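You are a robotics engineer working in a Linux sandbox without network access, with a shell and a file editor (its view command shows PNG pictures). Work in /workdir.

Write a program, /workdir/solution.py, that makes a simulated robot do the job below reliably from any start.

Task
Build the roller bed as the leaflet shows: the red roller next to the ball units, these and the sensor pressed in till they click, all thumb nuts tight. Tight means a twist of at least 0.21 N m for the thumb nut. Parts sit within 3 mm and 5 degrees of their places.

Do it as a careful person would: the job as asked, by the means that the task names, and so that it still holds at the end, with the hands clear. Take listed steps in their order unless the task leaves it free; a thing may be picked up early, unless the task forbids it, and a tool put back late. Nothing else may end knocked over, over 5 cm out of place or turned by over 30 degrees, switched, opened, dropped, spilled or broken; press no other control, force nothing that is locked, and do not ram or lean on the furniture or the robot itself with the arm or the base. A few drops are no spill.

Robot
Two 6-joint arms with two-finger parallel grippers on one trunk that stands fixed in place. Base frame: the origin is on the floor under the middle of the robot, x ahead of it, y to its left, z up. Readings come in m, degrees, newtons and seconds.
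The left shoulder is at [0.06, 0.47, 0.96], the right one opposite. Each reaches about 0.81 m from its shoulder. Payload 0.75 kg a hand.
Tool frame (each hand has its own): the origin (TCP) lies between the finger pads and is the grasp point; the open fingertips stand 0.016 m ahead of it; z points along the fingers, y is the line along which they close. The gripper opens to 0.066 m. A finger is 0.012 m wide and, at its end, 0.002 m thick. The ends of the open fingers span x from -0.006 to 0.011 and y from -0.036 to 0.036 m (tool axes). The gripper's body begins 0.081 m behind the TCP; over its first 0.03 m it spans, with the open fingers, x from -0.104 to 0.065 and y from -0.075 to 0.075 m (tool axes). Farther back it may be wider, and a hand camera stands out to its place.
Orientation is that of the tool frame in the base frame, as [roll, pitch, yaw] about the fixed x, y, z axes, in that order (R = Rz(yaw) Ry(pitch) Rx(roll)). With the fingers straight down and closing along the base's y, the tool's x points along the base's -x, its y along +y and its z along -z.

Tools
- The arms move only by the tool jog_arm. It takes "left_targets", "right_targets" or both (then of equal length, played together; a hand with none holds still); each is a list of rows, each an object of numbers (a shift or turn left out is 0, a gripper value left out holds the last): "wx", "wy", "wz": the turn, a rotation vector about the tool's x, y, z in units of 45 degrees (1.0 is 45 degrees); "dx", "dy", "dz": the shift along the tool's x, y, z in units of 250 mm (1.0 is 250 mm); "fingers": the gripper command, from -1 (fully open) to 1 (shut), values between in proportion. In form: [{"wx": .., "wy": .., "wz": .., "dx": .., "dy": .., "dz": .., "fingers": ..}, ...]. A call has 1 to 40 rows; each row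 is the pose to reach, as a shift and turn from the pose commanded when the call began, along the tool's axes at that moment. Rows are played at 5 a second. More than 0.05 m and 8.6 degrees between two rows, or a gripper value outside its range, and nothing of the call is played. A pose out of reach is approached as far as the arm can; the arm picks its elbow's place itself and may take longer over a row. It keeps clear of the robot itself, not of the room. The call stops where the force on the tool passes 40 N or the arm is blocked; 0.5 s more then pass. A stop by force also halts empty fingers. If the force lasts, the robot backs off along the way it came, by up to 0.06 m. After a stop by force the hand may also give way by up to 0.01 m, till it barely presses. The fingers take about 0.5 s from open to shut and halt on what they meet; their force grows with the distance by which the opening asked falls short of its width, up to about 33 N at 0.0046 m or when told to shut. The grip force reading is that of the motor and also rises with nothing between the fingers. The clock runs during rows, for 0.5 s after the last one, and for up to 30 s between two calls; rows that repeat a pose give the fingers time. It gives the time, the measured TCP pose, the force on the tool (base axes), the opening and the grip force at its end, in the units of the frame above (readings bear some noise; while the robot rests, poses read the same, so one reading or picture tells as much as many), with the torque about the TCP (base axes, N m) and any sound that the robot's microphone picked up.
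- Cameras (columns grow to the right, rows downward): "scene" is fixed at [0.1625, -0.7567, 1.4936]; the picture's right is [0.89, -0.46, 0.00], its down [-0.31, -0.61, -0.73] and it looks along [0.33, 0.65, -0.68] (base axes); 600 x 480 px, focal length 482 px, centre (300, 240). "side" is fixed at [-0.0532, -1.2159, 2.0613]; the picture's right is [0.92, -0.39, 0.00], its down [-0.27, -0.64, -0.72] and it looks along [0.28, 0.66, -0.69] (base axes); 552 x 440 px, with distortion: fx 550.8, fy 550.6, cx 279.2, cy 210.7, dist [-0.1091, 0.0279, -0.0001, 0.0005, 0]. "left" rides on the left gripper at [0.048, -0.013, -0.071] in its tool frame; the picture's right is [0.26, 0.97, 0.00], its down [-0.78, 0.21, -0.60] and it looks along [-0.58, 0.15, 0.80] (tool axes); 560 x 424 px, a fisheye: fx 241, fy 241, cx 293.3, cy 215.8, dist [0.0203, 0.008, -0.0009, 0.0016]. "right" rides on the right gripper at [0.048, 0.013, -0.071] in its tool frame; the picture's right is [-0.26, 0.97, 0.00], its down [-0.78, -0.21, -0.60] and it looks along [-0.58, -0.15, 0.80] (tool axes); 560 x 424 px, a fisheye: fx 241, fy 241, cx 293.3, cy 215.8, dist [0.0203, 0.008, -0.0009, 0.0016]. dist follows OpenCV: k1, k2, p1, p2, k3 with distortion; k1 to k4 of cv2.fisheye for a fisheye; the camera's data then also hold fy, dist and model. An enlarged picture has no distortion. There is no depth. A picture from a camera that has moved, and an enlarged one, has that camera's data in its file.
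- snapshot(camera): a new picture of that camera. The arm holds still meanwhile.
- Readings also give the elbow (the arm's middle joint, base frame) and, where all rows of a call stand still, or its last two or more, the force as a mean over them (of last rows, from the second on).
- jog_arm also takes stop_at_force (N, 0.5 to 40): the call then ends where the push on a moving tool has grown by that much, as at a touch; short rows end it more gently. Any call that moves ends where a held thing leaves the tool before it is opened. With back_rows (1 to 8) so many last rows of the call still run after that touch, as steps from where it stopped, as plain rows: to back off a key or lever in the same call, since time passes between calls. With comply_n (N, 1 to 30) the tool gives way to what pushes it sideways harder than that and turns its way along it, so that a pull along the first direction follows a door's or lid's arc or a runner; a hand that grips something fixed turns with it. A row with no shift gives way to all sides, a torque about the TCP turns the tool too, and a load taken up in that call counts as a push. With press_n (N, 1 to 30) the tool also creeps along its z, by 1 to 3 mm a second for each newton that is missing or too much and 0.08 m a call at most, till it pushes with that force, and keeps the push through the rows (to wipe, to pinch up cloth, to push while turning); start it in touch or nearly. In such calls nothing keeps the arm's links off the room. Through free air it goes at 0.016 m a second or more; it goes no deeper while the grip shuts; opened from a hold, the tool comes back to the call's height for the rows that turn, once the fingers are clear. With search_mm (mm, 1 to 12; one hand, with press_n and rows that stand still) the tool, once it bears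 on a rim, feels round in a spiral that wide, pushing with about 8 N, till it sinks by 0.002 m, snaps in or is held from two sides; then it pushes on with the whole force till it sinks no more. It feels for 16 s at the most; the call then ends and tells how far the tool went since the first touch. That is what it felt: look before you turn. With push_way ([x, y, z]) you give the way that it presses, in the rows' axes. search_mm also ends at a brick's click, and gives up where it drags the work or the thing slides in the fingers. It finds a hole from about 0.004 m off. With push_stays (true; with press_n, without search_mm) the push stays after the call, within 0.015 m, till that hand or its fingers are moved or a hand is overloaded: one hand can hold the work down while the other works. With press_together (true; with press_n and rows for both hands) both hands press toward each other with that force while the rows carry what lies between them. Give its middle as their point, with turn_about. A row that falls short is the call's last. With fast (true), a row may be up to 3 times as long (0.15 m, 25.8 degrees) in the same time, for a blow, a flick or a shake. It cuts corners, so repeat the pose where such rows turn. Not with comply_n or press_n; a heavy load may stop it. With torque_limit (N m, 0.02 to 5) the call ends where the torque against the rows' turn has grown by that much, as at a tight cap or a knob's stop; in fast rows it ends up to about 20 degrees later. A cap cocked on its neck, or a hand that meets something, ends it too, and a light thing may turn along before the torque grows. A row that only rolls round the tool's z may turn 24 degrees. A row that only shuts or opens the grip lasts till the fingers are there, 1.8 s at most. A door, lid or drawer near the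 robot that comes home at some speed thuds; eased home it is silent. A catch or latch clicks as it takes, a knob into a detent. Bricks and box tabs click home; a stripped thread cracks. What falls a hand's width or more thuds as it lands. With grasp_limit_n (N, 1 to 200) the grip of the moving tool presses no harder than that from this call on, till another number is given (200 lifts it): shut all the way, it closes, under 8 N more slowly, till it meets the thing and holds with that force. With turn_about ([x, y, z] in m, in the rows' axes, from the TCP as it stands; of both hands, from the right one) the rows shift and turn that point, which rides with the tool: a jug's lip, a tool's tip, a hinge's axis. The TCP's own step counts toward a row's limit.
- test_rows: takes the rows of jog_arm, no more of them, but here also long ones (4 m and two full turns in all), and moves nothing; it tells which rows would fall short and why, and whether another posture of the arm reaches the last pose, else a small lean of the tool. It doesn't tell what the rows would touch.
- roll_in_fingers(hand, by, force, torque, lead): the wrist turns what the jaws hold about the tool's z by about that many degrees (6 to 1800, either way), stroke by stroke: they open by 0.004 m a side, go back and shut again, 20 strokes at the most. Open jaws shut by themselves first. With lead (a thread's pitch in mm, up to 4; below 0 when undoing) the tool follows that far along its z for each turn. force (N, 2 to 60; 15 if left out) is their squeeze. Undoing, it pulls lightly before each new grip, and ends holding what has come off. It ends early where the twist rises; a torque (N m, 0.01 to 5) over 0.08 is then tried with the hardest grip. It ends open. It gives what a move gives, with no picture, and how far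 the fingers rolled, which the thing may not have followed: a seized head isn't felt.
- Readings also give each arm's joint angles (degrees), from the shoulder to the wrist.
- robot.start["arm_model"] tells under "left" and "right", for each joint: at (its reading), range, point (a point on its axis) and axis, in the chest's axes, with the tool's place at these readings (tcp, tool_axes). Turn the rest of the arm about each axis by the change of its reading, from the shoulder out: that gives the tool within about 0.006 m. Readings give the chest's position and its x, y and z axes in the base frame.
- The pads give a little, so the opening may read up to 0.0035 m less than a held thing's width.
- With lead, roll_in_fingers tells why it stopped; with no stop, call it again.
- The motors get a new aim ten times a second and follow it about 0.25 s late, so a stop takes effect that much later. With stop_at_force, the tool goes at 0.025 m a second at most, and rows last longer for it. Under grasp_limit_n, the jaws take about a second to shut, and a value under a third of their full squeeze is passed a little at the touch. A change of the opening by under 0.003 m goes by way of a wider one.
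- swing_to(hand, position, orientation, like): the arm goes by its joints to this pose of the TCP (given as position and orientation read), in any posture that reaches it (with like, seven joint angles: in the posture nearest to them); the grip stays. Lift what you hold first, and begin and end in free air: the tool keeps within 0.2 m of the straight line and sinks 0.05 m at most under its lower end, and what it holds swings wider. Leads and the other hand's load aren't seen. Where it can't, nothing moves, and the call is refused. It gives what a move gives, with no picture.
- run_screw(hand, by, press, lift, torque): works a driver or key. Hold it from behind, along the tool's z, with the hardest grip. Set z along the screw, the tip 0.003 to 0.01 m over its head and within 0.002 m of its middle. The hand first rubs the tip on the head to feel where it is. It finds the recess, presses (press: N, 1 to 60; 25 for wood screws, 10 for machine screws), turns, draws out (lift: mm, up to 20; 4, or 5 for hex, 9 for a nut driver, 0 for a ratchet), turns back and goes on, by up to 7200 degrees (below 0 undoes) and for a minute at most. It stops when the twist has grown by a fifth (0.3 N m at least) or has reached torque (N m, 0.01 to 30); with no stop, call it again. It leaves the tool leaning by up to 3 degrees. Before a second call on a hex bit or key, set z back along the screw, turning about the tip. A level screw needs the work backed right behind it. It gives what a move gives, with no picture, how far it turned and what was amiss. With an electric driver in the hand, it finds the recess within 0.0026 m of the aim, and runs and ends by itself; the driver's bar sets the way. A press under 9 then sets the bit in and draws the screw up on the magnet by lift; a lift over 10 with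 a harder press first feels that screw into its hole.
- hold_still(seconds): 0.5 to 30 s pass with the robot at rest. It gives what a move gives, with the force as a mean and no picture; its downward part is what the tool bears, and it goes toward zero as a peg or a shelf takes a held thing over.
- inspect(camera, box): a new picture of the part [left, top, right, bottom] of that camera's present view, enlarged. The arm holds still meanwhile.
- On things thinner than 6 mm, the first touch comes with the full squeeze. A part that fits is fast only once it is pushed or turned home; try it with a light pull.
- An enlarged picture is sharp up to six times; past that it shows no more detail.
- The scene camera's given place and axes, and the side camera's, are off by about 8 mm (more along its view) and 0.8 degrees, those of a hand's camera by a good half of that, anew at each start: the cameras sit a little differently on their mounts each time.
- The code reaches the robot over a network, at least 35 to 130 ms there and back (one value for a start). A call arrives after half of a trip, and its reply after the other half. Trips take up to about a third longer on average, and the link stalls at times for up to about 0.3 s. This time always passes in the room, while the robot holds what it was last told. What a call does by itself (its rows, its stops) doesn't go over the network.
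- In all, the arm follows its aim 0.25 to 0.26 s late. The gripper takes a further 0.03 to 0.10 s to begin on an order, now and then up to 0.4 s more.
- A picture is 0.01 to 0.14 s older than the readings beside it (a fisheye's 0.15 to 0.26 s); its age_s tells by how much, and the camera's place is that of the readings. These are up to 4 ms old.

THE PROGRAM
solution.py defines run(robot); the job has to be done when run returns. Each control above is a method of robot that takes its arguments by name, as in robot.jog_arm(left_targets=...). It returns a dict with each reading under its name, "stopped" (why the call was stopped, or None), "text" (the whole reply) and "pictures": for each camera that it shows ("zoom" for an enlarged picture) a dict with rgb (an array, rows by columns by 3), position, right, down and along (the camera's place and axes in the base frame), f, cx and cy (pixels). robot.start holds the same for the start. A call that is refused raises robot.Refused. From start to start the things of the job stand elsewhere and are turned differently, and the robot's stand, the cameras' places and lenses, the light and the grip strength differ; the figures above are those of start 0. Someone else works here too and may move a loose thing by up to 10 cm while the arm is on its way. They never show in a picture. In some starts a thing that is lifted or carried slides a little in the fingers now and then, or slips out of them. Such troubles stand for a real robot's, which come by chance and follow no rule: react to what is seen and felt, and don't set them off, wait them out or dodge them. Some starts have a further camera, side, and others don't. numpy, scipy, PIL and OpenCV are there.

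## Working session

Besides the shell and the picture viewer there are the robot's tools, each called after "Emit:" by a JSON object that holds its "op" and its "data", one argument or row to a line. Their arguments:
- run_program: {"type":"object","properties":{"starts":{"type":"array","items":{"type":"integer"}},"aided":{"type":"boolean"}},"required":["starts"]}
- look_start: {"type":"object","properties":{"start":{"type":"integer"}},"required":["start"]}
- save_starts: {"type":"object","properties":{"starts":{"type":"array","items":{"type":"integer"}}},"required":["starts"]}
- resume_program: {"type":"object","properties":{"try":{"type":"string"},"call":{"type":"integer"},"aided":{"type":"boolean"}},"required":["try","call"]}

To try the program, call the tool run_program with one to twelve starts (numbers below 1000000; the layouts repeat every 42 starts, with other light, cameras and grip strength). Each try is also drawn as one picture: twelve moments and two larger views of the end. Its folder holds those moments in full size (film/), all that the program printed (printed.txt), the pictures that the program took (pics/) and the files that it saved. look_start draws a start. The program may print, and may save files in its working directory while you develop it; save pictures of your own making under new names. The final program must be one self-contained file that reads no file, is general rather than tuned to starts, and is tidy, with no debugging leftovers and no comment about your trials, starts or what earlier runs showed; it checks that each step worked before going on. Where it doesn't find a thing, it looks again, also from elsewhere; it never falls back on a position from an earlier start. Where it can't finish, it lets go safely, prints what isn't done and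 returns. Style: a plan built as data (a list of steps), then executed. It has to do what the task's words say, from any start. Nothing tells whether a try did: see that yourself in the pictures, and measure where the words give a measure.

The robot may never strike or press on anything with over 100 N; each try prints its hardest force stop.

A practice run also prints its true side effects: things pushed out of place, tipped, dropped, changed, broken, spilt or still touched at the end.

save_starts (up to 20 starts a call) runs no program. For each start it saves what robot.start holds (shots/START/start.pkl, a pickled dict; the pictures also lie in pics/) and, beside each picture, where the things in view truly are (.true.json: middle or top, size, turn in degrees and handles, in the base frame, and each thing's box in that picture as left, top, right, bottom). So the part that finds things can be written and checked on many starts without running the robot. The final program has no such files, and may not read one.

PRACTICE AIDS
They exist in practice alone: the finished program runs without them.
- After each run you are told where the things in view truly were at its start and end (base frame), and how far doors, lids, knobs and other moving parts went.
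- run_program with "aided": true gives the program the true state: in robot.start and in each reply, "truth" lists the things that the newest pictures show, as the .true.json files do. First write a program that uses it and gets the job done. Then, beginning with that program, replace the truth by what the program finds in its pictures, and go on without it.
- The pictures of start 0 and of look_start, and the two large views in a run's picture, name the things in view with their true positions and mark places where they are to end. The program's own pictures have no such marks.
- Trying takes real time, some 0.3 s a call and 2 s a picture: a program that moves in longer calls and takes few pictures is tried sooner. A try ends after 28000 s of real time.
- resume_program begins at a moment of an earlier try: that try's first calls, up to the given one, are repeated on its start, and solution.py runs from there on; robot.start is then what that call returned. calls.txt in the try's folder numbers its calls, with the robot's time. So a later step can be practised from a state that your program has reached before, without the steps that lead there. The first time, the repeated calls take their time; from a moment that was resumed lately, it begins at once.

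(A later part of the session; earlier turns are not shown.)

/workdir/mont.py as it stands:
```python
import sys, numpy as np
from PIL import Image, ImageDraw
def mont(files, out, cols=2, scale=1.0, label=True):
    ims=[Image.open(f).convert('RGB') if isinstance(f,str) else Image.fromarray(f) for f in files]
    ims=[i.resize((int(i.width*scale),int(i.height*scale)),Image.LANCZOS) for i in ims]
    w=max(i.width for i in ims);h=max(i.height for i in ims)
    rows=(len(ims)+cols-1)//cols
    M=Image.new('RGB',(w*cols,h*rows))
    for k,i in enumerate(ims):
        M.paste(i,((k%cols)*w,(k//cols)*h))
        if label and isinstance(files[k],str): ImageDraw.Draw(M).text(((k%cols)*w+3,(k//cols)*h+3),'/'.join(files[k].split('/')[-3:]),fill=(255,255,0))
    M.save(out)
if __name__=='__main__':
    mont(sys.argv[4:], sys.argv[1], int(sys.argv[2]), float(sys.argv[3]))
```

```bash
cd /workdir && ls -la . src exp runs && cat py lib.py && cat src/a_base.py src/b_vision.py
```

```text
.:
total 56
drwxr-xr-x  9 agent agent 4096 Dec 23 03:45 .
drwxr-xr-x 22 root  root  4096 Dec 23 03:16 ..
drwxr-xr-x  2 agent agent 4096 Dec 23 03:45 exp
-rw-r--r--  1 agent agent  514 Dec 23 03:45 lib.py
-rw-r--r--  1 agent agent  772 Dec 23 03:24 mont.py
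drwxr-xr-x  2 agent agent 4096 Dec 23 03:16 pics
-rwxr-xr-x  1 agent agent   60 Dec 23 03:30 py
drwxr-xr-x 13 agent agent 4096 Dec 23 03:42 runs
drwxr-xr-x 22 agent agent 4096 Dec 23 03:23 shots
-rw-r--r--  1 agent agent 2942 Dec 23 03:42 solution.py
drwxr-xr-x  2 agent agent 4096 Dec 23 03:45 src
drwxr-xr-x  3 agent agent 4096 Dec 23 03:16 start0
-rw-r--r--  1 agent agent 1018 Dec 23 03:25 tab.py
drwxr-xr-x  2 agent agent 4096 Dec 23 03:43 tmp

exp:
total 220
drwxr-xr-x 2 agent agent   4096 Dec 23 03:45 .
drwxr-xr-x 9 agent agent   4096 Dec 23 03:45 ..
-rw-r--r-- 1 agent agent    512 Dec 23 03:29 a1.py
-rw-r--r-- 1 agent agent   2530 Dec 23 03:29 a2.py
-rw-r--r-- 1 agent agent   1415 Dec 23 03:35 a3.py
-rw-r--r-- 1 agent agent   1235 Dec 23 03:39 a4.py
-rw-r--r-- 1 agent agent   1926 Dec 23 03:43 a5.py
-rw-r--r-- 1 agent agent  18343 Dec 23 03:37 cal.pkl
-rw-r--r-- 1 agent agent 118589 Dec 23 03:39 cal2.pkl
-rw-r--r-- 1 agent agent    454 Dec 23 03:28 e1.py
-rw-r--r-- 1 agent agent   2386 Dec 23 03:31 e2.py
-rw-r--r-- 1 agent agent   2198 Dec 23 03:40 e3.py
-rw-r--r-- 1 agent agent    824 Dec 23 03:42 e4.py
-rw-r--r-- 1 agent agent   3540 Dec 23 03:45 fm.py
-rw-r--r-- 1 agent agent   3362 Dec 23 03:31 frames.pkl
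-rw-r--r-- 1 agent agent   2027 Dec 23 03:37 geo.py
-rw-r--r-- 1 agent agent   3498 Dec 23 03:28 kin0.py
-rw-r--r-- 1 agent agent    534 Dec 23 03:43 mount_0_left.pkl
-rw-r--r-- 1 agent agent    534 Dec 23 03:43 mount_0_right.pkl
-rw-r--r-- 1 agent agent    534 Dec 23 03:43 mount_12_left.pkl
-rw-r--r-- 1 agent agent    534 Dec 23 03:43 mount_12_right.pkl
-rw-r--r-- 1 agent agent    534 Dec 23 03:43 mount_2_left.pkl
-rw-r--r-- 1 agent agent    534 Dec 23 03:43 mount_2_right.pkl

runs:
total 52
drwxr-xr-x 13 agent agent 4096 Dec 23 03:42 .
drwxr-xr-x  9 agent agent 4096 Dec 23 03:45 ..
drwxr-xr-x  4 agent agent 4096 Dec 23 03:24 002_start0
drwxr-xr-x  4 agent agent 4096 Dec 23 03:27 003_start0
drwxr-xr-x  4 agent agent 4096 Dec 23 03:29 004_start0
drwxr-xr-x  4 agent agent 4096 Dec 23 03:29 004_start1
drwxr-xr-x  4 agent agent 4096 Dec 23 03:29 004_start2
drwxr-xr-x  4 agent agent 4096 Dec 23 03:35 005_start0
drwxr-xr-x  4 agent agent 4096 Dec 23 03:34 005_start12
drwxr-xr-x  4 agent agent 4096 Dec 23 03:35 005_start2
drwxr-xr-x  4 agent agent 4096 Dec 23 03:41 006_start0
drwxr-xr-x  4 agent agent 4096 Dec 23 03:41 006_start10
drwxr-xr-x  4 agent agent 4096 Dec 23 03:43 007_start0

src:
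total 56
drwxr-xr-x 2 agent agent  4096 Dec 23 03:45 .
drwxr-xr-x 9 agent agent  4096 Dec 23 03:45 ..
-rw-r--r-- 1 agent agent  2118 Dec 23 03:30 a_base.py
-rw-r--r-- 1 agent agent 13692 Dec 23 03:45 b_vision.py
-rw-r--r-- 1 agent agent 12621 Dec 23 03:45 c_arm.py
-rw-r--r-- 1 agent agent  1755 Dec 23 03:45 d_shapes.py
-rw-r--r-- 1 agent agent  4465 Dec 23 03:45 e_calib.py
#!/bin/sh
PYTHONPATH=/workdir:$PYTHONPATH exec python3 "$@"
import glob,pickle,json,sys,time,os
import numpy as np
np.set_printoptions(precision=2,suppress=True,linewidth=200)
for _f in sorted(glob.glob('/workdir/src/*.py')): exec(compile(open(_f).read(),_f,'exec'))
exec(compile(open('/workdir/exp/fm.py').read(),'fm','exec'))
from mont import mont
def dbg(*a): print(*a)
def truth(s):
    th={}
    for f in glob.glob(f'/workdir/shots/{s}/pics/*.true.json'):
        for t in json.load(open(f))['things']: th[(t['name'],tuple(t['centre']))]=t
    return list(th.values())
"""Builds the roller bed: sensor, ball units, rollers, guide rails, thumb nuts."""
import numpy as np
import cv2
from scipy.spatial.transform import Rotation

MM = 0.001
DEG = np.pi / 180
UP = np.array([0.0, 0.0, 1.0])
HANDS = ("left", "right")
BENCH = 0.74


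# ---------------------------------------------------------------- geometry

def unit(v):
    return v / (np.linalg.norm(v, axis=-1, keepdims=True) + 1e-12)


def norm(v):
    return float(np.linalg.norm(v))


def level(v):
    return unit(np.array([v[0], v[1], 0.0]))


def heading(v):
    return float(np.arctan2(v[1], v[0]))


def wrap(angle, period=2 * np.pi):
    return (angle + period / 2) % period - period / 2


def rot_x(a):
    c, s = np.cos(a), np.sin(a)
    return np.array([[1.0, 0, 0], [0, c, -s], [0, s, c]])


def rot_y(a):
    c, s = np.cos(a), np.sin(a)
    return np.array([[c, 0, s], [0, 1.0, 0], [-s, 0, c]])


def rot_z(a):
    c, s = np.cos(a), np.sin(a)
    return np.array([[c, -s, 0], [s, c, 0], [0, 0, 1.0]])


def rot(vector):
    return cv2.Rodrigues(np.asarray(vector, float))[0]


def rotvec(matrix):
    return Rotation.from_matrix(matrix[:3, :3]).as_rotvec()


def rot_between(a, b):
    axis = np.cross(a, b)
    return rot(unit(axis) * np.arctan2(norm(axis), a @ b))


def pose(position=(0, 0, 0), turn=None):
    T = np.eye(4)
    T[:3, 3] = position
    if turn is not None:
        T[:3, :3] = turn
    return T


def inv(T):
    return pose(-T[:3, :3].T @ T[:3, 3], T[:3, :3].T)


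def apply(T, points):
    return np.asarray(points, float) @ T[:3, :3].T + T[:3, 3]


def shifted(T, by):
    return pose(T[:3, 3] + by, T[:3, :3])


def nudged(T, twist):
    """T shifted by twist[:3] and turned about its own origin by twist[3:]."""
    return pose(T[:3, 3] + twist[:3], rot(twist[3:]) @ T[:3, :3])


def twist_between(A, B):
    return np.r_[B[:3, 3] - A[:3, 3], rotvec(B[:3, :3] @ A[:3, :3].T)]


def turned_about(T, point, turn):
    return pose(point + turn @ (T[:3, 3] - point), turn @ T[:3, :3])


def axes_from(z, y):
    x = unit(np.cross(y, z))
    return np.column_stack([x, np.cross(unit(z), x), unit(z)])


# ---------------------------------------------------------------- pictures

class View:
    """A picture, its lens and the camera's pose (x right, y down, z along)."""

    def __init__(self, picture):
        self.rgb = np.ascontiguousarray(picture["rgb"], dtype=np.uint8)
        self.focal = np.array([picture["f"], picture.get("fy", picture["f"])], float)
        self.centre = np.array([picture["cx"], picture["cy"]], float) - 0.5
        self.model = picture.get("model")
        self.dist = picture.get("dist")
        axes = np.column_stack([picture[k] for k in ("right", "down", "along")])
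        self.pose = pose(picture["position"], Rotation.from_matrix(axes).as_matrix())
        self.usable = np.ones(self.rgb.shape[:2], np.uint8)
        if self.model == "fisheye":
            self.usable[:] = 0
            cv2.circle(self.usable, tuple(int(c) for c in self.centre), int(1.12 * self.focal[0]), 1, -1)
        self._smooth = {}
        self._hsv = None

    @property
    def position(self):
        return self.pose[:3, 3]

    @property
    def hsv(self):
        if self._hsv is None:
            self._hsv = cv2.cvtColor(cv2.GaussianBlur(self.rgb, (0, 0), 0.8), cv2.COLOR_RGB2HSV)
        return self._hsv

    def _bent(self, r):
        if self.model == "fisheye":
            a = np.arctan(r)
            return a * np.polyval([*self.dist[::-1], 1.0], a * a)
        if self.model:
            r2 = np.minimum(r * r, 1.0)
            return r * (1 + self.dist[0] * r2 + self.dist[1] * r2 * r2)
        return r

    def project(self, points):
        local = (np.asarray(points) - self.position) @ self.pose[:3, :3]
        flat = local[..., :2] / np.maximum(local[..., 2:], 1e-3)
        if self.model:
            r = np.linalg.norm(flat, axis=-1, keepdims=True) + 1e-9
            flat = flat * self._bent(r) / r
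        return flat * self.focal + self.centre

    def rays(self, pixels):
        flat = (np.asarray(pixels, float) - self.centre) / self.focal
        seen = np.linalg.norm(flat, axis=-1, keepdims=True) + 1e-9
        table = np.tan(np.linspace(0, 1.45, 600))
        flat = flat * np.interp(seen, self._bent(table), table) / seen
        return unit(np.concatenate([flat, np.ones_like(seen)], -1)) @ self.pose[:3, :3].T

    def on_plane(self, pixels, height):
        rays = self.rays(pixels)
        return self.position + rays * (height - self.position[2]) / np.minimum(rays[..., 2:], -1e-3)

    def shows(self, pixels, border=3):
        h, w = self.usable.shape
        u, v = np.round(pixels[..., 0]).astype(int), np.round(pixels[..., 1]).astype(int)
        inside = (u >= border) & (v >= border) & (u < w - border) & (v < h - border)
        return inside & (self.usable[np.clip(v, 0, h - 1), np.clip(u, 0, w - 1)] > 0)

    def smooth(self, sigma):
        """The picture blurred, on a scale that makes shade and light count alike."""
        if sigma not in self._smooth:
            self._smooth[sigma] = cv2.GaussianBlur(20 * np.sqrt(self.rgb.astype(np.float32) + 15), (0, 0), sigma)
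        return self._smooth[sigma]

    def steps_across(self, pixels, normals, offsets, sigma=0.8):
        """Strength of the colour step at these offsets along each normal, averaged along the edge."""
        image = self.smooth(sigma)
        along = normals[:, ::-1] * [1.5 * sigma, -1.5 * sigma]
        line = pixels[:, None] + normals[:, None] * np.r_[offsets[0] - 1, offsets, offsets[-1] + 1][:, None]
        colour = sum(sample(image, line + k * along[:, None]) for k in (-1, 0, 1)) / 3
        return np.linalg.norm(colour[:, 2:] - colour[:, :-2], axis=-1)


def sample(image, pixels):
    pixels = pixels.astype(np.float32)
    return cv2.remap(image, pixels[..., 0], pixels[..., 1], cv2.INTER_LINEAR, borderMode=cv2.BORDER_REPLICATE)


class Shape:
    """Edges of a part, and the boxes and upright cylinders that can hide edges."""

    def __init__(self, spacing):
        self.spacing = spacing * MM
        self.points, self.tangents = np.zeros((0, 3)), np.zeros((0, 3))
        self.boxes, self.cylinders, self.barrels, self.balls = [], [], [], []

    def _add(self, points, tangents):
        self.points = np.vstack([self.points, points])
        self.tangents = np.vstack([self.tangents, unit(tangents)])

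    def _fractions(self, length, least=1):
        n = max(least, int(round(length / self.spacing)))
        return (np.arange(n)[:, None] + 0.5) / n

    def lines(self, *corners):
        corners = np.array(corners, float) * MM
        for a, b in zip(corners, corners[1:]):
            points = a + (b - a) * self._fractions(norm(b - a))
            self._add(points, np.tile(b - a, (len(points), 1)))

    def circle(self, r, z, x=0, y=0):
        a = 2 * np.pi * self._fractions(2 * np.pi * r * MM, 16)[:, 0]
        self._add(np.c_[x + r * np.cos(a), y + r * np.sin(a), z + 0 * a] * MM, np.c_[-np.sin(a), np.cos(a), 0 * a])

    def box(self, xs, ys, zs):
        self.boxes.append(np.sort(np.array([xs, ys, zs], float), axis=1).T * MM)

    def rectangle(self, xs, ys, z):
        self.lines(*[(xs[i], ys[j], z) for i, j in ((0, 0), (1, 0), (1, 1), (0, 1), (0, 0))])

    def cylinder(self, r, z0, z1, x=0, y=0, outline=True):
        self.cylinders.append(np.array([x, y, r, z0, z1]) * MM)
        if outline:
            self.barrels.append(self.cylinders[-1])

    def edges(self, eye):
        """Points and tangents of the fixed edges and of the outlines seen from eye."""
        points, tangents = [self.points], [self.tangents]
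        for x, y, r, z0, z1 in self.barrels:
            away = np.hypot(eye[0] - x, eye[1] - y)
            if away > 1.5 * r:
                z = z0 + (z1 - z0) * self._fractions(z1 - z0, 4)[:, 0]
                for side in (-1, 1):
                    a = heading(eye[:2] - (x, y)) + side * np.arccos(r / away)
                    points.append(np.c_[0 * z + x + r * np.cos(a), 0 * z + y + r * np.sin(a), z])
                    tangents.append(np.tile(UP, (len(z), 1)))
        for z, r in self.balls:
            sight = eye - z * UP
            a = np.linspace(0, 2 * np.pi, 24, endpoint=False)
            ring = np.c_[np.cos(a), np.sin(a), 0 * a] @ rot_between(UP, unit(sight)).T
            k = r / norm(sight)
            points.append(z * UP + r * (k * unit(sight) + np.sqrt(1 - k * k) * ring))
            tangents.append(np.cross(unit(sight), ring))
        return np.vstack(points), np.vstack(tangents)

    def hides(self, points, eye, grow=-0.3 * MM):
        """Which of the points have a solid between them and the eye."""
        way = eye - points
        way[np.abs(way) < 1e-9] = 1e-9
        hidden = np.zeros(len(points), bool)
        for low, high in self.boxes:
            a, b = (low - grow - points) / way, (high + grow - points) / way
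            hidden |= np.maximum(np.minimum(a, b).max(1), 0) < np.minimum(np.maximum(a, b).min(1), 1)
        for x, y, r, z0, z1 in self.cylinders:
            flat = points[:, :2] - (x, y)
            square = (way[:, :2] ** 2).sum(1)
            mid = -(flat * way[:, :2]).sum(1) / square
            half = np.sqrt(np.maximum(mid ** 2 - ((flat ** 2).sum(1) - (r + grow) ** 2) / square, 0))
            a, b = (z0 - grow - points[:, 2]) / way[:, 2], (z1 + grow - points[:, 2]) / way[:, 2]
            enter = np.maximum(np.maximum(np.minimum(a, b), mid - half), 0)
            hidden |= enter < np.minimum(np.minimum(np.maximum(a, b), mid + half), 1)
        return hidden

    def distance(self, points):
        """Distance of the points from the solids, negative inside."""
        best = np.full(len(points), np.inf)
        gaps = [np.maximum(low - points, points - high) for low, high in self.boxes]
        gaps += [np.c_[np.hypot(points[:, 0] - x, points[:, 1] - y) - r,
                       np.maximum(z0 - points[:, 2], points[:, 2] - z1)] for x, y, r, z0, z1 in self.cylinders]
        for gap in gaps:
            best = np.minimum(best, np.linalg.norm(np.maximum(gap, 0), axis=1) + np.minimum(gap.max(1), 0))
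        return best


def visible_edges(view, shape, T, others=()):
    """The edge points of a shape at pose T that the view shows: own, pixel and pixel normal."""
    eye = apply(inv(T), view.position)
    own, tangents = shape.edges(eye)
    points = apply(T, own)
    pixels = view.project(points)
    keep = np.flatnonzero(view.shows(pixels))
    keep = keep[~shape.hides(own[keep], eye)]
    for other, place in others:
        back = inv(place)
        keep = keep[~other.hides(apply(back, points[keep]), apply(back, view.position), 0.0)]
    sight = unit(points[keep] - view.position)
    tangents = tangents[keep] @ T[:3, :3].T
    along = unit(view.project(points[keep] + 1e-4 * tangents) - pixels[keep])
    across = np.abs((sight * tangents).sum(1)) < 0.97
    return own[keep][across], pixels[keep][across], (along[:, ::-1] * [1, -1])[across]


def edge_score(views, shape, T, others=(), reach=1):
    """How well the pictures bear out the shape's edges (0 to 1), and how many points were tried."""
    marks = []
    for view in views:
        _, pixels, normals = visible_edges(view, shape, T, others)
        if len(pixels):
            across = view.steps_across(pixels, normals, np.arange(-reach - 1, reach + 2))
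            peaks = across[:, 1:-1] * (across[:, 1:-1] >= np.maximum(across[:, 2:], across[:, :-2]))
            along = view.steps_across(pixels, normals[:, ::-1] * [1, -1], np.zeros(1))[:, 0]
            marks.append(np.clip((peaks.max(1) - 1.5 * along - 3) / 9, 0, 1))
    marks = np.concatenate(marks) if marks else np.zeros(0)
    return (float(marks.mean()) if len(marks) else 0.0), len(marks)


class Fit:
    """A pose found from edges; information is the inverse covariance of its twist."""

    def __init__(self, T, information, score, count):
        self.pose, self.information, self.score, self.count = T, information, score, count


def fit_edges(views, shape, guess, spread, reaches=(8, 5, 3, 2), others=(), start=None):
    """Draws the shape's edges onto colour steps. spread: the guess's six sigmas or its covariance."""
    spread = np.asarray(spread, float)
    prior = np.diag(spread ** -2) if spread.ndim == 1 else np.linalg.inv(spread)
    T, information = guess if start is None else start, np.zeros((6, 6))
    for reach in reaches:
        rows, places, strengths = [], [], []
        offsets = np.arange(-reach - 1, reach + 2)
        for view in views:
            own, pixels, normals = visible_edges(view, shape, T, others)
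            if not len(own):
                continue
            g = view.steps_across(pixels, normals, offsets)
            before, here, after = g[:, :-2], g[:, 1:-1], g[:, 2:]
            peak = (here >= before) & (here > after)
            places.append(offsets[1:-1] + peak * 0.5 * (after - before) / np.maximum(2 * here - before - after, 1e-3))
            strengths.append(peak * np.clip(here - 3, 0, None) / (here + 12))
            points = apply(T, own)
            slope = np.stack([((view.project(points + 1e-5 * e) - pixels) * normals).sum(1) / 1e-5
                              for e in np.eye(3)], 1)
            rows.append(np.c_[slope, np.cross(points - T[:3, 3], slope)])
        if not rows:
            break
        J, places, strengths = np.vstack(rows), np.vstack(places), np.vstack(strengths)
        step, drift = np.zeros(6), twist_between(guess, T)
        noise = 0.5 * (1 + len(J) / 60)
        for sigma in np.maximum(np.array([0.7, 0.55, 0.4, 0.3, 0.25]) * reach, 0.7):
            weight = strengths * np.exp(-0.5 * ((places - (J @ step)[:, None]) / sigma) ** 2)
            total = weight.sum(1)
            aim = (weight * places).sum(1) / (total + 1e-9)
            trust = total / (total + 0.25) / noise
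            information = (J.T * trust) @ J
            step = np.linalg.solve(information + prior, (J.T * trust) @ aim - prior @ drift)
        T = nudged(T, step)
    return Fit(T, information, *edge_score(views, shape, T, others))


def search_edges(view, shape, poses, shifts, blur=2.5):
    """For each pose, the shift at which most of its edges meet edges of like direction; best first."""
    image = view.smooth(0.8)
    gx, gy = cv2.Sobel(image, cv2.CV_32F, 1, 0) / 4, cv2.Sobel(image, cv2.CV_32F, 0, 1) / 4
    xx, xy, yy = (gx * gx).sum(2), (gx * gy).sum(2), (gy * gy).sum(2)
    strength = np.clip((np.sqrt(xx + yy) - 4) / 12, 0, 1) * view.usable
    angle = 0.5 * np.arctan2(2 * xy, xx - yy)
    maps = np.array([cv2.GaussianBlur(strength * np.square(np.square(np.square(np.cos(angle - a)))), (0, 0), blur)
                     for a in np.float32(np.arange(8) * np.pi / 8)])
    maps = np.pad((maps - 0.5 * np.roll(maps, 4, 0))[:, 1:-1, 1:-1], ((0, 0), (1, 1), (1, 1)))
    found = []
    for T in poses:
        eye = apply(inv(T), view.position)
        own, tangents = shape.edges(eye)
        keep = np.flatnonzero(~shape.hides(own, eye))
        keep = keep[::1 + len(keep) // 300]
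        points = apply(T, own[keep])
        along = view.project(points + 1e-4 * tangents[keep] @ T[:3, :3].T) - view.project(points)
        kind = np.round(np.arctan2(-along[:, 0], along[:, 1]) / np.pi * 8).astype(int) % 8
        pixels = np.clip(np.round(view.project(points + shifts[:, None])), 0, np.array(maps.shape[:0:-1]) - 1)
        marks = maps[kind, pixels[..., 1].astype(int), pixels[..., 0].astype(int)].mean(1)
        found.append((marks.max(), shifted(T, shifts[marks.argmax()])))
    return [T for _, T in sorted(found, key=lambda item: -item[0])]


def grid(half_x, half_y, step):
    return np.array([(x, y, 0) for x in np.arange(-half_x, half_x + 1e-9, step)
                     for y in np.arange(-half_y, half_y + 1e-9, step)])
```

```bash
cd /workdir && cat src/c_arm.py src/d_shapes.py
```

```text
# ---------------------------------------------------------------- arms

UPPER_ARM = np.array([0.05955, 0.0, 0.3])
FOREARM = 0.3
WRIST_TO_TCP = 0.1997
JOINT_LOW = np.array([-170, -100, 30, -170, -102, -173]) * DEG
JOINT_HIGH = np.array([170, 68.5, 170, 170, 123, 173]) * DEG
PLAY = np.array([0.14, 0.7, 0.45, 0.2, 0.33, 0.2]) * DEG     # how far friction keeps a joint behind its command
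SAG = np.array([0.0, 0.15, 0.14, 0.0, 0.0, 0.0]) * DEG       # droop for each N m of the arm's own weight
STIFFNESS = np.array([78.0, 255, 227, 50, 120, 10.4])        # N m per radian
FULL_OPENING = 0.066
ROW_TIME = 0.2
DOWN = rot_y(np.pi)


class Trouble(Exception):
    """A step did not work out."""


class Arm:
    """One arm. Its joint angles q are true ones: the readings plus the offsets found by calibration."""

    def __init__(self, robot, hand):
        self.robot, self.hand = robot, hand
        start = robot.start
        self.side = 1 if hand == "left" else -1
        self.signs = np.array([-self.side, 1, 1, -self.side, 1, -self.side])
        self.shoulder = np.round(np.add(start["chest position"], start["arm_model"][hand]["point"][1]), 3)
        self.offsets = np.zeros(6)
        self.bias = np.zeros(6)
        self.load = 0.0
        self.heard = ""
        self.take(start)
        self.lens = View(start["pictures"][hand])
        self.mount = self.given_mount = inv(self.forward(self.read)) @ self.lens.pose
        self.command, self.anchored = self.forward(self.read), False

    def chain(self, q):
        """The tool's pose, and a point on and the direction of each joint's axis."""
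        waist = rot_z(q[0])
        fore = waist @ rot_y(q[1] + q[2])
        wrist = fore @ rot_z(q[3]) @ rot_y(q[4])
        elbow = self.shoulder + waist @ rot_y(q[1]) @ UPPER_ARM
        centre = elbow + fore[:, 2] * FOREARM
        tool = pose(centre + wrist[:, 2] * WRIST_TO_TCP, wrist @ rot_z(q[5]))
        points = np.array([self.shoulder, self.shoulder, elbow, centre, centre, centre])
        return tool, points, np.array([UP, waist[:, 1], waist[:, 1], fore[:, 2], wrist[:, 1], wrist[:, 2]])

    def forward(self, q):
        return self.chain(q)[0]

    def jacobian(self, q, point=None):
        tool, points, axes = self.chain(q)
        return np.vstack([np.cross(axes, (tool[:3, 3] if point is None else point) - points).T, axes.T])

    def weight_torques(self, q):
        tool, points, axes = self.chain(q)
        torques = np.zeros(6)
        for mass, centre, n in ((0.8, 0.3 * points[1] + 0.7 * points[2], 2),
                                (0.75, 0.4 * points[2] + 0.6 * points[3], 3),
                                (0.75, apply(tool, (-0.012, 0, -0.11)), 6)):
            lever = centre - points[:n]
            torques[:n] += 9.81 * mass * (lever[:, 0] * axes[:n, 1] - lever[:, 1] * axes[:n, 0])
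        return torques

    def solve(self, T, near=None):
        """The joint angles for a tool pose, nearest to the given ones; None if it is out of reach."""
        centre = T[:3, 3] - T[:3, 2] * WRIST_TO_TCP - self.shoulder
        upper, crook = norm(UPPER_ARM), np.arctan2(UPPER_ARM[0], UPPER_ARM[2])
        cosine = (centre @ centre - upper ** 2 - FOREARM ** 2) / (2 * upper * FOREARM)
        if abs(cosine) > 1:
            return None
        bend = np.arccos(cosine)
        lean = np.arctan2(norm(centre[:2]), centre[2]) - np.arctan2(FOREARM * np.sin(bend), upper + FOREARM * cosine)
        M = (rot_z(heading(centre)) @ rot_y(lean + bend)).T @ T[:3, :3]
        found = [np.array([heading(centre), lean - crook, bend + crook, np.arctan2(k * M[1, 2], k * M[0, 2]),
                           k * np.arccos(np.clip(M[2, 2], -1, 1)), np.arctan2(k * M[2, 1], -k * M[2, 0])])
                 for k in (1, -1)]
        q = found[0] if near is None else min(found, key=lambda q: norm((q - near)[3:5]))
        return q if np.all((q - self.offsets > JOINT_LOW) & (q - self.offsets < JOINT_HIGH)) else None

    def take(self, reply):
        """Notes a reply's readings; the pose read sharpens the rounded joint angles."""
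        def reading(name):
            return reply[f"{self.hand}_{name}"]
        rough = np.delete(reading("joint angles"), 2) * self.signs * DEG
        seen = pose(reading("position"), Rotation.from_euler("xyz", reading("orientation"), degrees=True).as_matrix())
        weights = np.repeat([6.0, 1.0], 3)
        A = np.vstack([self.jacobian(rough) * weights[:, None], np.eye(6)])
        gap = twist_between(self.forward(rough), seen) * weights
        self.read = rough + np.linalg.lstsq(A, np.r_[gap, np.zeros(6)], rcond=None)[0]
        self.opening = reading("opening")
        self.force = np.array(reply.get(f"{self.hand}_mean force", reading("wrist_force")), float)
        self.torque = np.array(reading("torque"), float)
        self.reply = reply
        self.heard += reply["text"]

    @property
    def q(self):
        return self.read + self.offsets

    @property
    def tool(self):
        return self.forward(self.q)

    def aim(self, q, push=None):
        """The command under which the joints rest at q free of friction, pushing with a wrench at the TCP."""
        wrench = np.r_[0, 0, self.load, 0, 0, 0] + (0 if push is None else push)
        return (q - self.offsets + self.bias - SAG * self.weight_torques(q)
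                + self.jacobian(q).T @ wrench / STIFFNESS)

    def joints_for(self, T, near=None):
        q = self.solve(T, self.q if near is None else near)
        if q is None:
            raise Trouble(f"a pose is out of the {self.hand} arm's reach")
        return q

    def along(self, path, opening=None, push=None, rest=1):
        """Commands that lead the joints along a path, ahead of their friction, and leave them relaxed."""
        commands, last, lead = [], self.q, np.zeros(6)
        for q in path:
            lead = np.clip(lead + (q - last) / (0.06 * DEG), -1, 1)
            commands.append((self.aim(q, push) + lead * PLAY, opening))
            last = q
        return commands + [commands[-1]] * rest + [(self.aim(last, push), opening)] * (rest > 0)

    def line(self, T, steps, origin=None):
        """Joint angles along the straight way to a pose."""
        path = [self.q if origin is None else origin]
        begin = self.forward(path[0])
        way = twist_between(begin, T)
        goal = self.joints_for(T, path[0])
        for k in range(1, steps + 1):
            q = self.solve(nudged(begin, way * k / steps), path[-1])
            path.append(path[0] + (goal - path[0]) * k / steps if q is None else q)
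        return path[1:]

    def steps_to(self, T, speed):
        way = twist_between(self.tool, T)
        return int(max(norm(way[:3]) / (speed * ROW_TIME), norm(way[3:]) / (7 * DEG))) + 1

    def glide(self, T, speed=0.1, opening=None, push=None, rest=1, **options):
        return play({self: self.along(self.line(T, self.steps_to(T, speed)), opening, push, rest)}, **options)

    def grip(self, opening, rows=3, **options):
        return play({self: [(self.aim(self.q), opening)] * rows}, **options)

    def anchor(self):
        """Makes the commanded pose known again after a stop. The hand has to be in free air."""
        if not self.anchored:
            self.bias = np.zeros(6)
            self.swing(self.aim(self.q))

    def swing(self, joints):
        T = self.forward(joints)
        self.take(self.robot.swing_to(
            hand=self.hand, position=T[:3, 3].tolist(), like=np.insert(joints * self.signs / DEG, 2, 0).tolist(),
            orientation=Rotation.from_matrix(T[:3, :3]).as_euler("xyz", degrees=True).tolist()))
        self.anchored = not self.reply["stopped"]
        self.command = T if self.anchored else self.forward(self.read)

    def look(self, at=None, radius=0.05):
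        """A picture of the hand camera; with at, an enlarged one of that radius round that point."""
        camera = self.tool @ self.mount
        if at is None:
            picture = self.robot.snapshot(camera=self.hand)["pictures"][self.hand]
        else:
            self.lens.pose = camera
            half = np.clip(self.lens.focal[0] * np.arctan2(radius, norm(at - camera[:3, 3])), 45, 150)
            size = np.array(self.lens.usable.shape[::-1])
            middle = np.clip(self.lens.project(at), half, size - half)
            box = [int(v) for v in np.r_[middle - half, middle + half]]
            picture = self.robot.inspect(camera=self.hand, box=box)["pictures"]["zoom"]
        view = View(picture)
        view.pose, view.read = camera, self.read
        for piece in finger_pieces(self.opening, 1.0):
            outline = np.clip(view.project(apply(self.tool, piece)), -3000, 3000).astype(np.int32)
            cv2.fillConvexPoly(view.usable, cv2.convexHull(outline), 0)
        return view


def play(commands, **options):
    """Plays lists of (joint command, opening), one for each arm, as rows. Returns why it was stopped."""
    arms = list(commands)
    most = (25.5 if options.get("fast") else 8.55) * DEG
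    rows, last = [], [arm.command for arm in arms]
    for stage in zip(*commands.values()):
        goals = [arm.forward(joints) for arm, (joints, _) in zip(arms, stage)]
        ways = [twist_between(a, b) for a, b in zip(last, goals)]
        n = int(max(max(norm(way[:3]) / 0.048, norm(way[3:]) / (0.96 * most)) for way in ways)) + 1
        rows += [[(nudged(a, way * k / n), opening) for a, way, (_, opening) in zip(last, ways, stage)]
                 for k in range(1, n + 1)]
        last = goals
    while rows:
        moves = np.array([[twist_between(np.eye(4), inv(arm.command) @ goal) for arm, (goal, _) in zip(arms, row)]
                          for row in rows[:40]])
        jumps = np.linalg.norm(np.diff(moves[:, :, 3:], axis=0), axis=2).max(1, initial=0) > most
        count = 1 + int(np.argmax(np.r_[jumps, True]))
        targets = {f"{arm.hand}_targets": [as_row(moves[k, i], rows[k][i][1]) for k in range(count)]
                   for i, arm in enumerate(arms)}
        reply = arms[0].robot.jog_arm(**targets, **options)
        for arm, (goal, _) in zip(arms, rows[count - 1]):
            arm.take(reply)
            arm.command = goal
            if reply["stopped"]:
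                arm.command, arm.bias, arm.anchored = arm.forward(arm.read), np.zeros(6), False
        if reply["stopped"]:
            return reply["stopped"]
        rows = rows[count:]
    return None


def as_row(move, opening):
    row = dict(zip(("dx", "dy", "dz", "wx", "wy", "wz"), np.r_[move[:3] / 0.25, move[3:] / (45 * DEG)].tolist()))
    if opening is not None:
        row["fingers"] = float(np.clip(1 - 2 * opening / FULL_OPENING, -1, 1))
    return row


def settle(goals, within=0.7 * MM, tries=6):
    """Corrects arms in free air till each tool is read that near its goal (twice that in height)."""
    for _ in range(tries):
        commands = {}
        for arm, T in goals.items():
            miss = twist_between(arm.tool, T)
            if max(norm(miss[:2]), abs(miss[2]) / 2, norm(miss[3:]) * 0.04) > within:
                q = arm.joints_for(T)
                arm.bias = np.clip(arm.bias + 0.2 * (q - arm.q), -1.0 * DEG, 1.0 * DEG)
                commands[arm] = arm.along([q])
        if not commands:
            return True
        if play(commands):
            return False
    return False


def hull_points(corners, n=6):
    """Points on all lines between the corners of a convex body, in metres."""
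    corners = np.array(corners, float) * MM
    i, j = np.triu_indices(len(corners), 1)
    return (corners[i] + (corners[j] - corners[i]) * np.linspace(0, 1, n)[:, None, None]).reshape(-1, 3)


# A finger's sections from the tip back, in mm of the tool frame: z, x from and to, y beyond half the opening.
FINGER = [(16, -1.1, 8.7, 0.1, 1.9), (-5, -8.7, 13, 2.2, 10.8), (-25, -16, 17, 4.2, 19.7),
          (-42, -22.3, 21, 6, 24), (-50, -26, 28, 6.5, 25), (-60, -26, 28, 6.5, 25), (-81, -22, 18, 7, 26)]


def finger_pieces(opening, grow=0.0):
    return [hull_points([(x, side * (opening / MM / 2 + y), z + grow) for z, x0, x1, y0, y1 in pair
                         for x in (x0 - grow, x1 + grow) for y in (y0 - grow, y1 + grow)], 4)
            for side in (-1, 1) for pair in zip(FINGER, FINGER[1:])]


def finger_outline(opening):
    shape = Shape(2)
    for side in (-1, 1):
        inner = [(x0, side * (opening / MM / 2 + y0), z) for z, x0, _, y0, _ in FINGER[:4]]
        outer = [(x1, side * (opening / MM / 2 + y1), z) for z, _, x1, _, y1 in FINGER[:3]]
        shape.lines((outer[0][0], *inner[0][1:]), *inner)
        shape.lines(*outer)
    return shape


# ---------------------------------------------------------------- the parts (mm; the frame's x points at its block)

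SLOTS = [84, 32, -20, -72, -124]
STUD_X, STUD_Y, STUD_TOP = 150, 72, 72
WALL_TOP, BLOCK_TOP, HOLE_X, HOLE_Y = 45, 34, 140, 36


def frame_shape():
    shape = Shape(5)
    shape.box((-180, 180), (-95, 95), (0, 6))
    shape.rectangle((-180, 180), (-95, 95), 6)
    shape.box((112, 168), (-61, 61), (6, BLOCK_TOP))
    for x in (112, 168):
        for z in (6, BLOCK_TOP):
            shape.lines((x, -61, z), (x, 61, z))
    ends = [-170] + [x + side * 4.5 for x in SLOTS[::-1] for side in (-1, 1)] + [170]
    for side in (-1, 1):
        ys = (side * 61, side * 83)
        shape.box((-170, 170), ys, (6, BLOCK_TOP))
        shape.rectangle((-170, 170), ys, 6)
        for x in (-170, 170):
            for y in ys:
                shape.lines((x, y, 6), (x, y, BLOCK_TOP))
        for a, b in zip(ends[::2], ends[1::2]):
            shape.box((a, b), ys, (BLOCK_TOP - 1, WALL_TOP - 1.8))
            shape.box((a + 1.7, b - 1.7), ys, (BLOCK_TOP, WALL_TOP))
            shape.rectangle((a + 1.7, b - 1.7), ys, WALL_TOP)
            for x in (a, b):
                shape.lines((x, ys[0], BLOCK_TOP), (x, ys[0], WALL_TOP - 1.8), (x, ys[1], WALL_TOP - 1.8),
                            (x, ys[1], BLOCK_TOP))
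        for x in SLOTS:
            shape.rectangle((x - 4.5, x + 4.5), ys, BLOCK_TOP)
        for x in (-STUD_X, STUD_X):
            shape.cylinder(2.7, WALL_TOP, STUD_TOP, x, side * STUD_Y)
            shape.circle(2.2, STUD_TOP, x, side * STUD_Y)
    shape.spacing = 1.5 * MM
    for y, r in ((-HOLE_Y, 9.2), (0, 6.1), (HOLE_Y, 9.2)):
        shape.circle(r, BLOCK_TOP, HOLE_X, y)
    return shape


FRAME = frame_shape()
```

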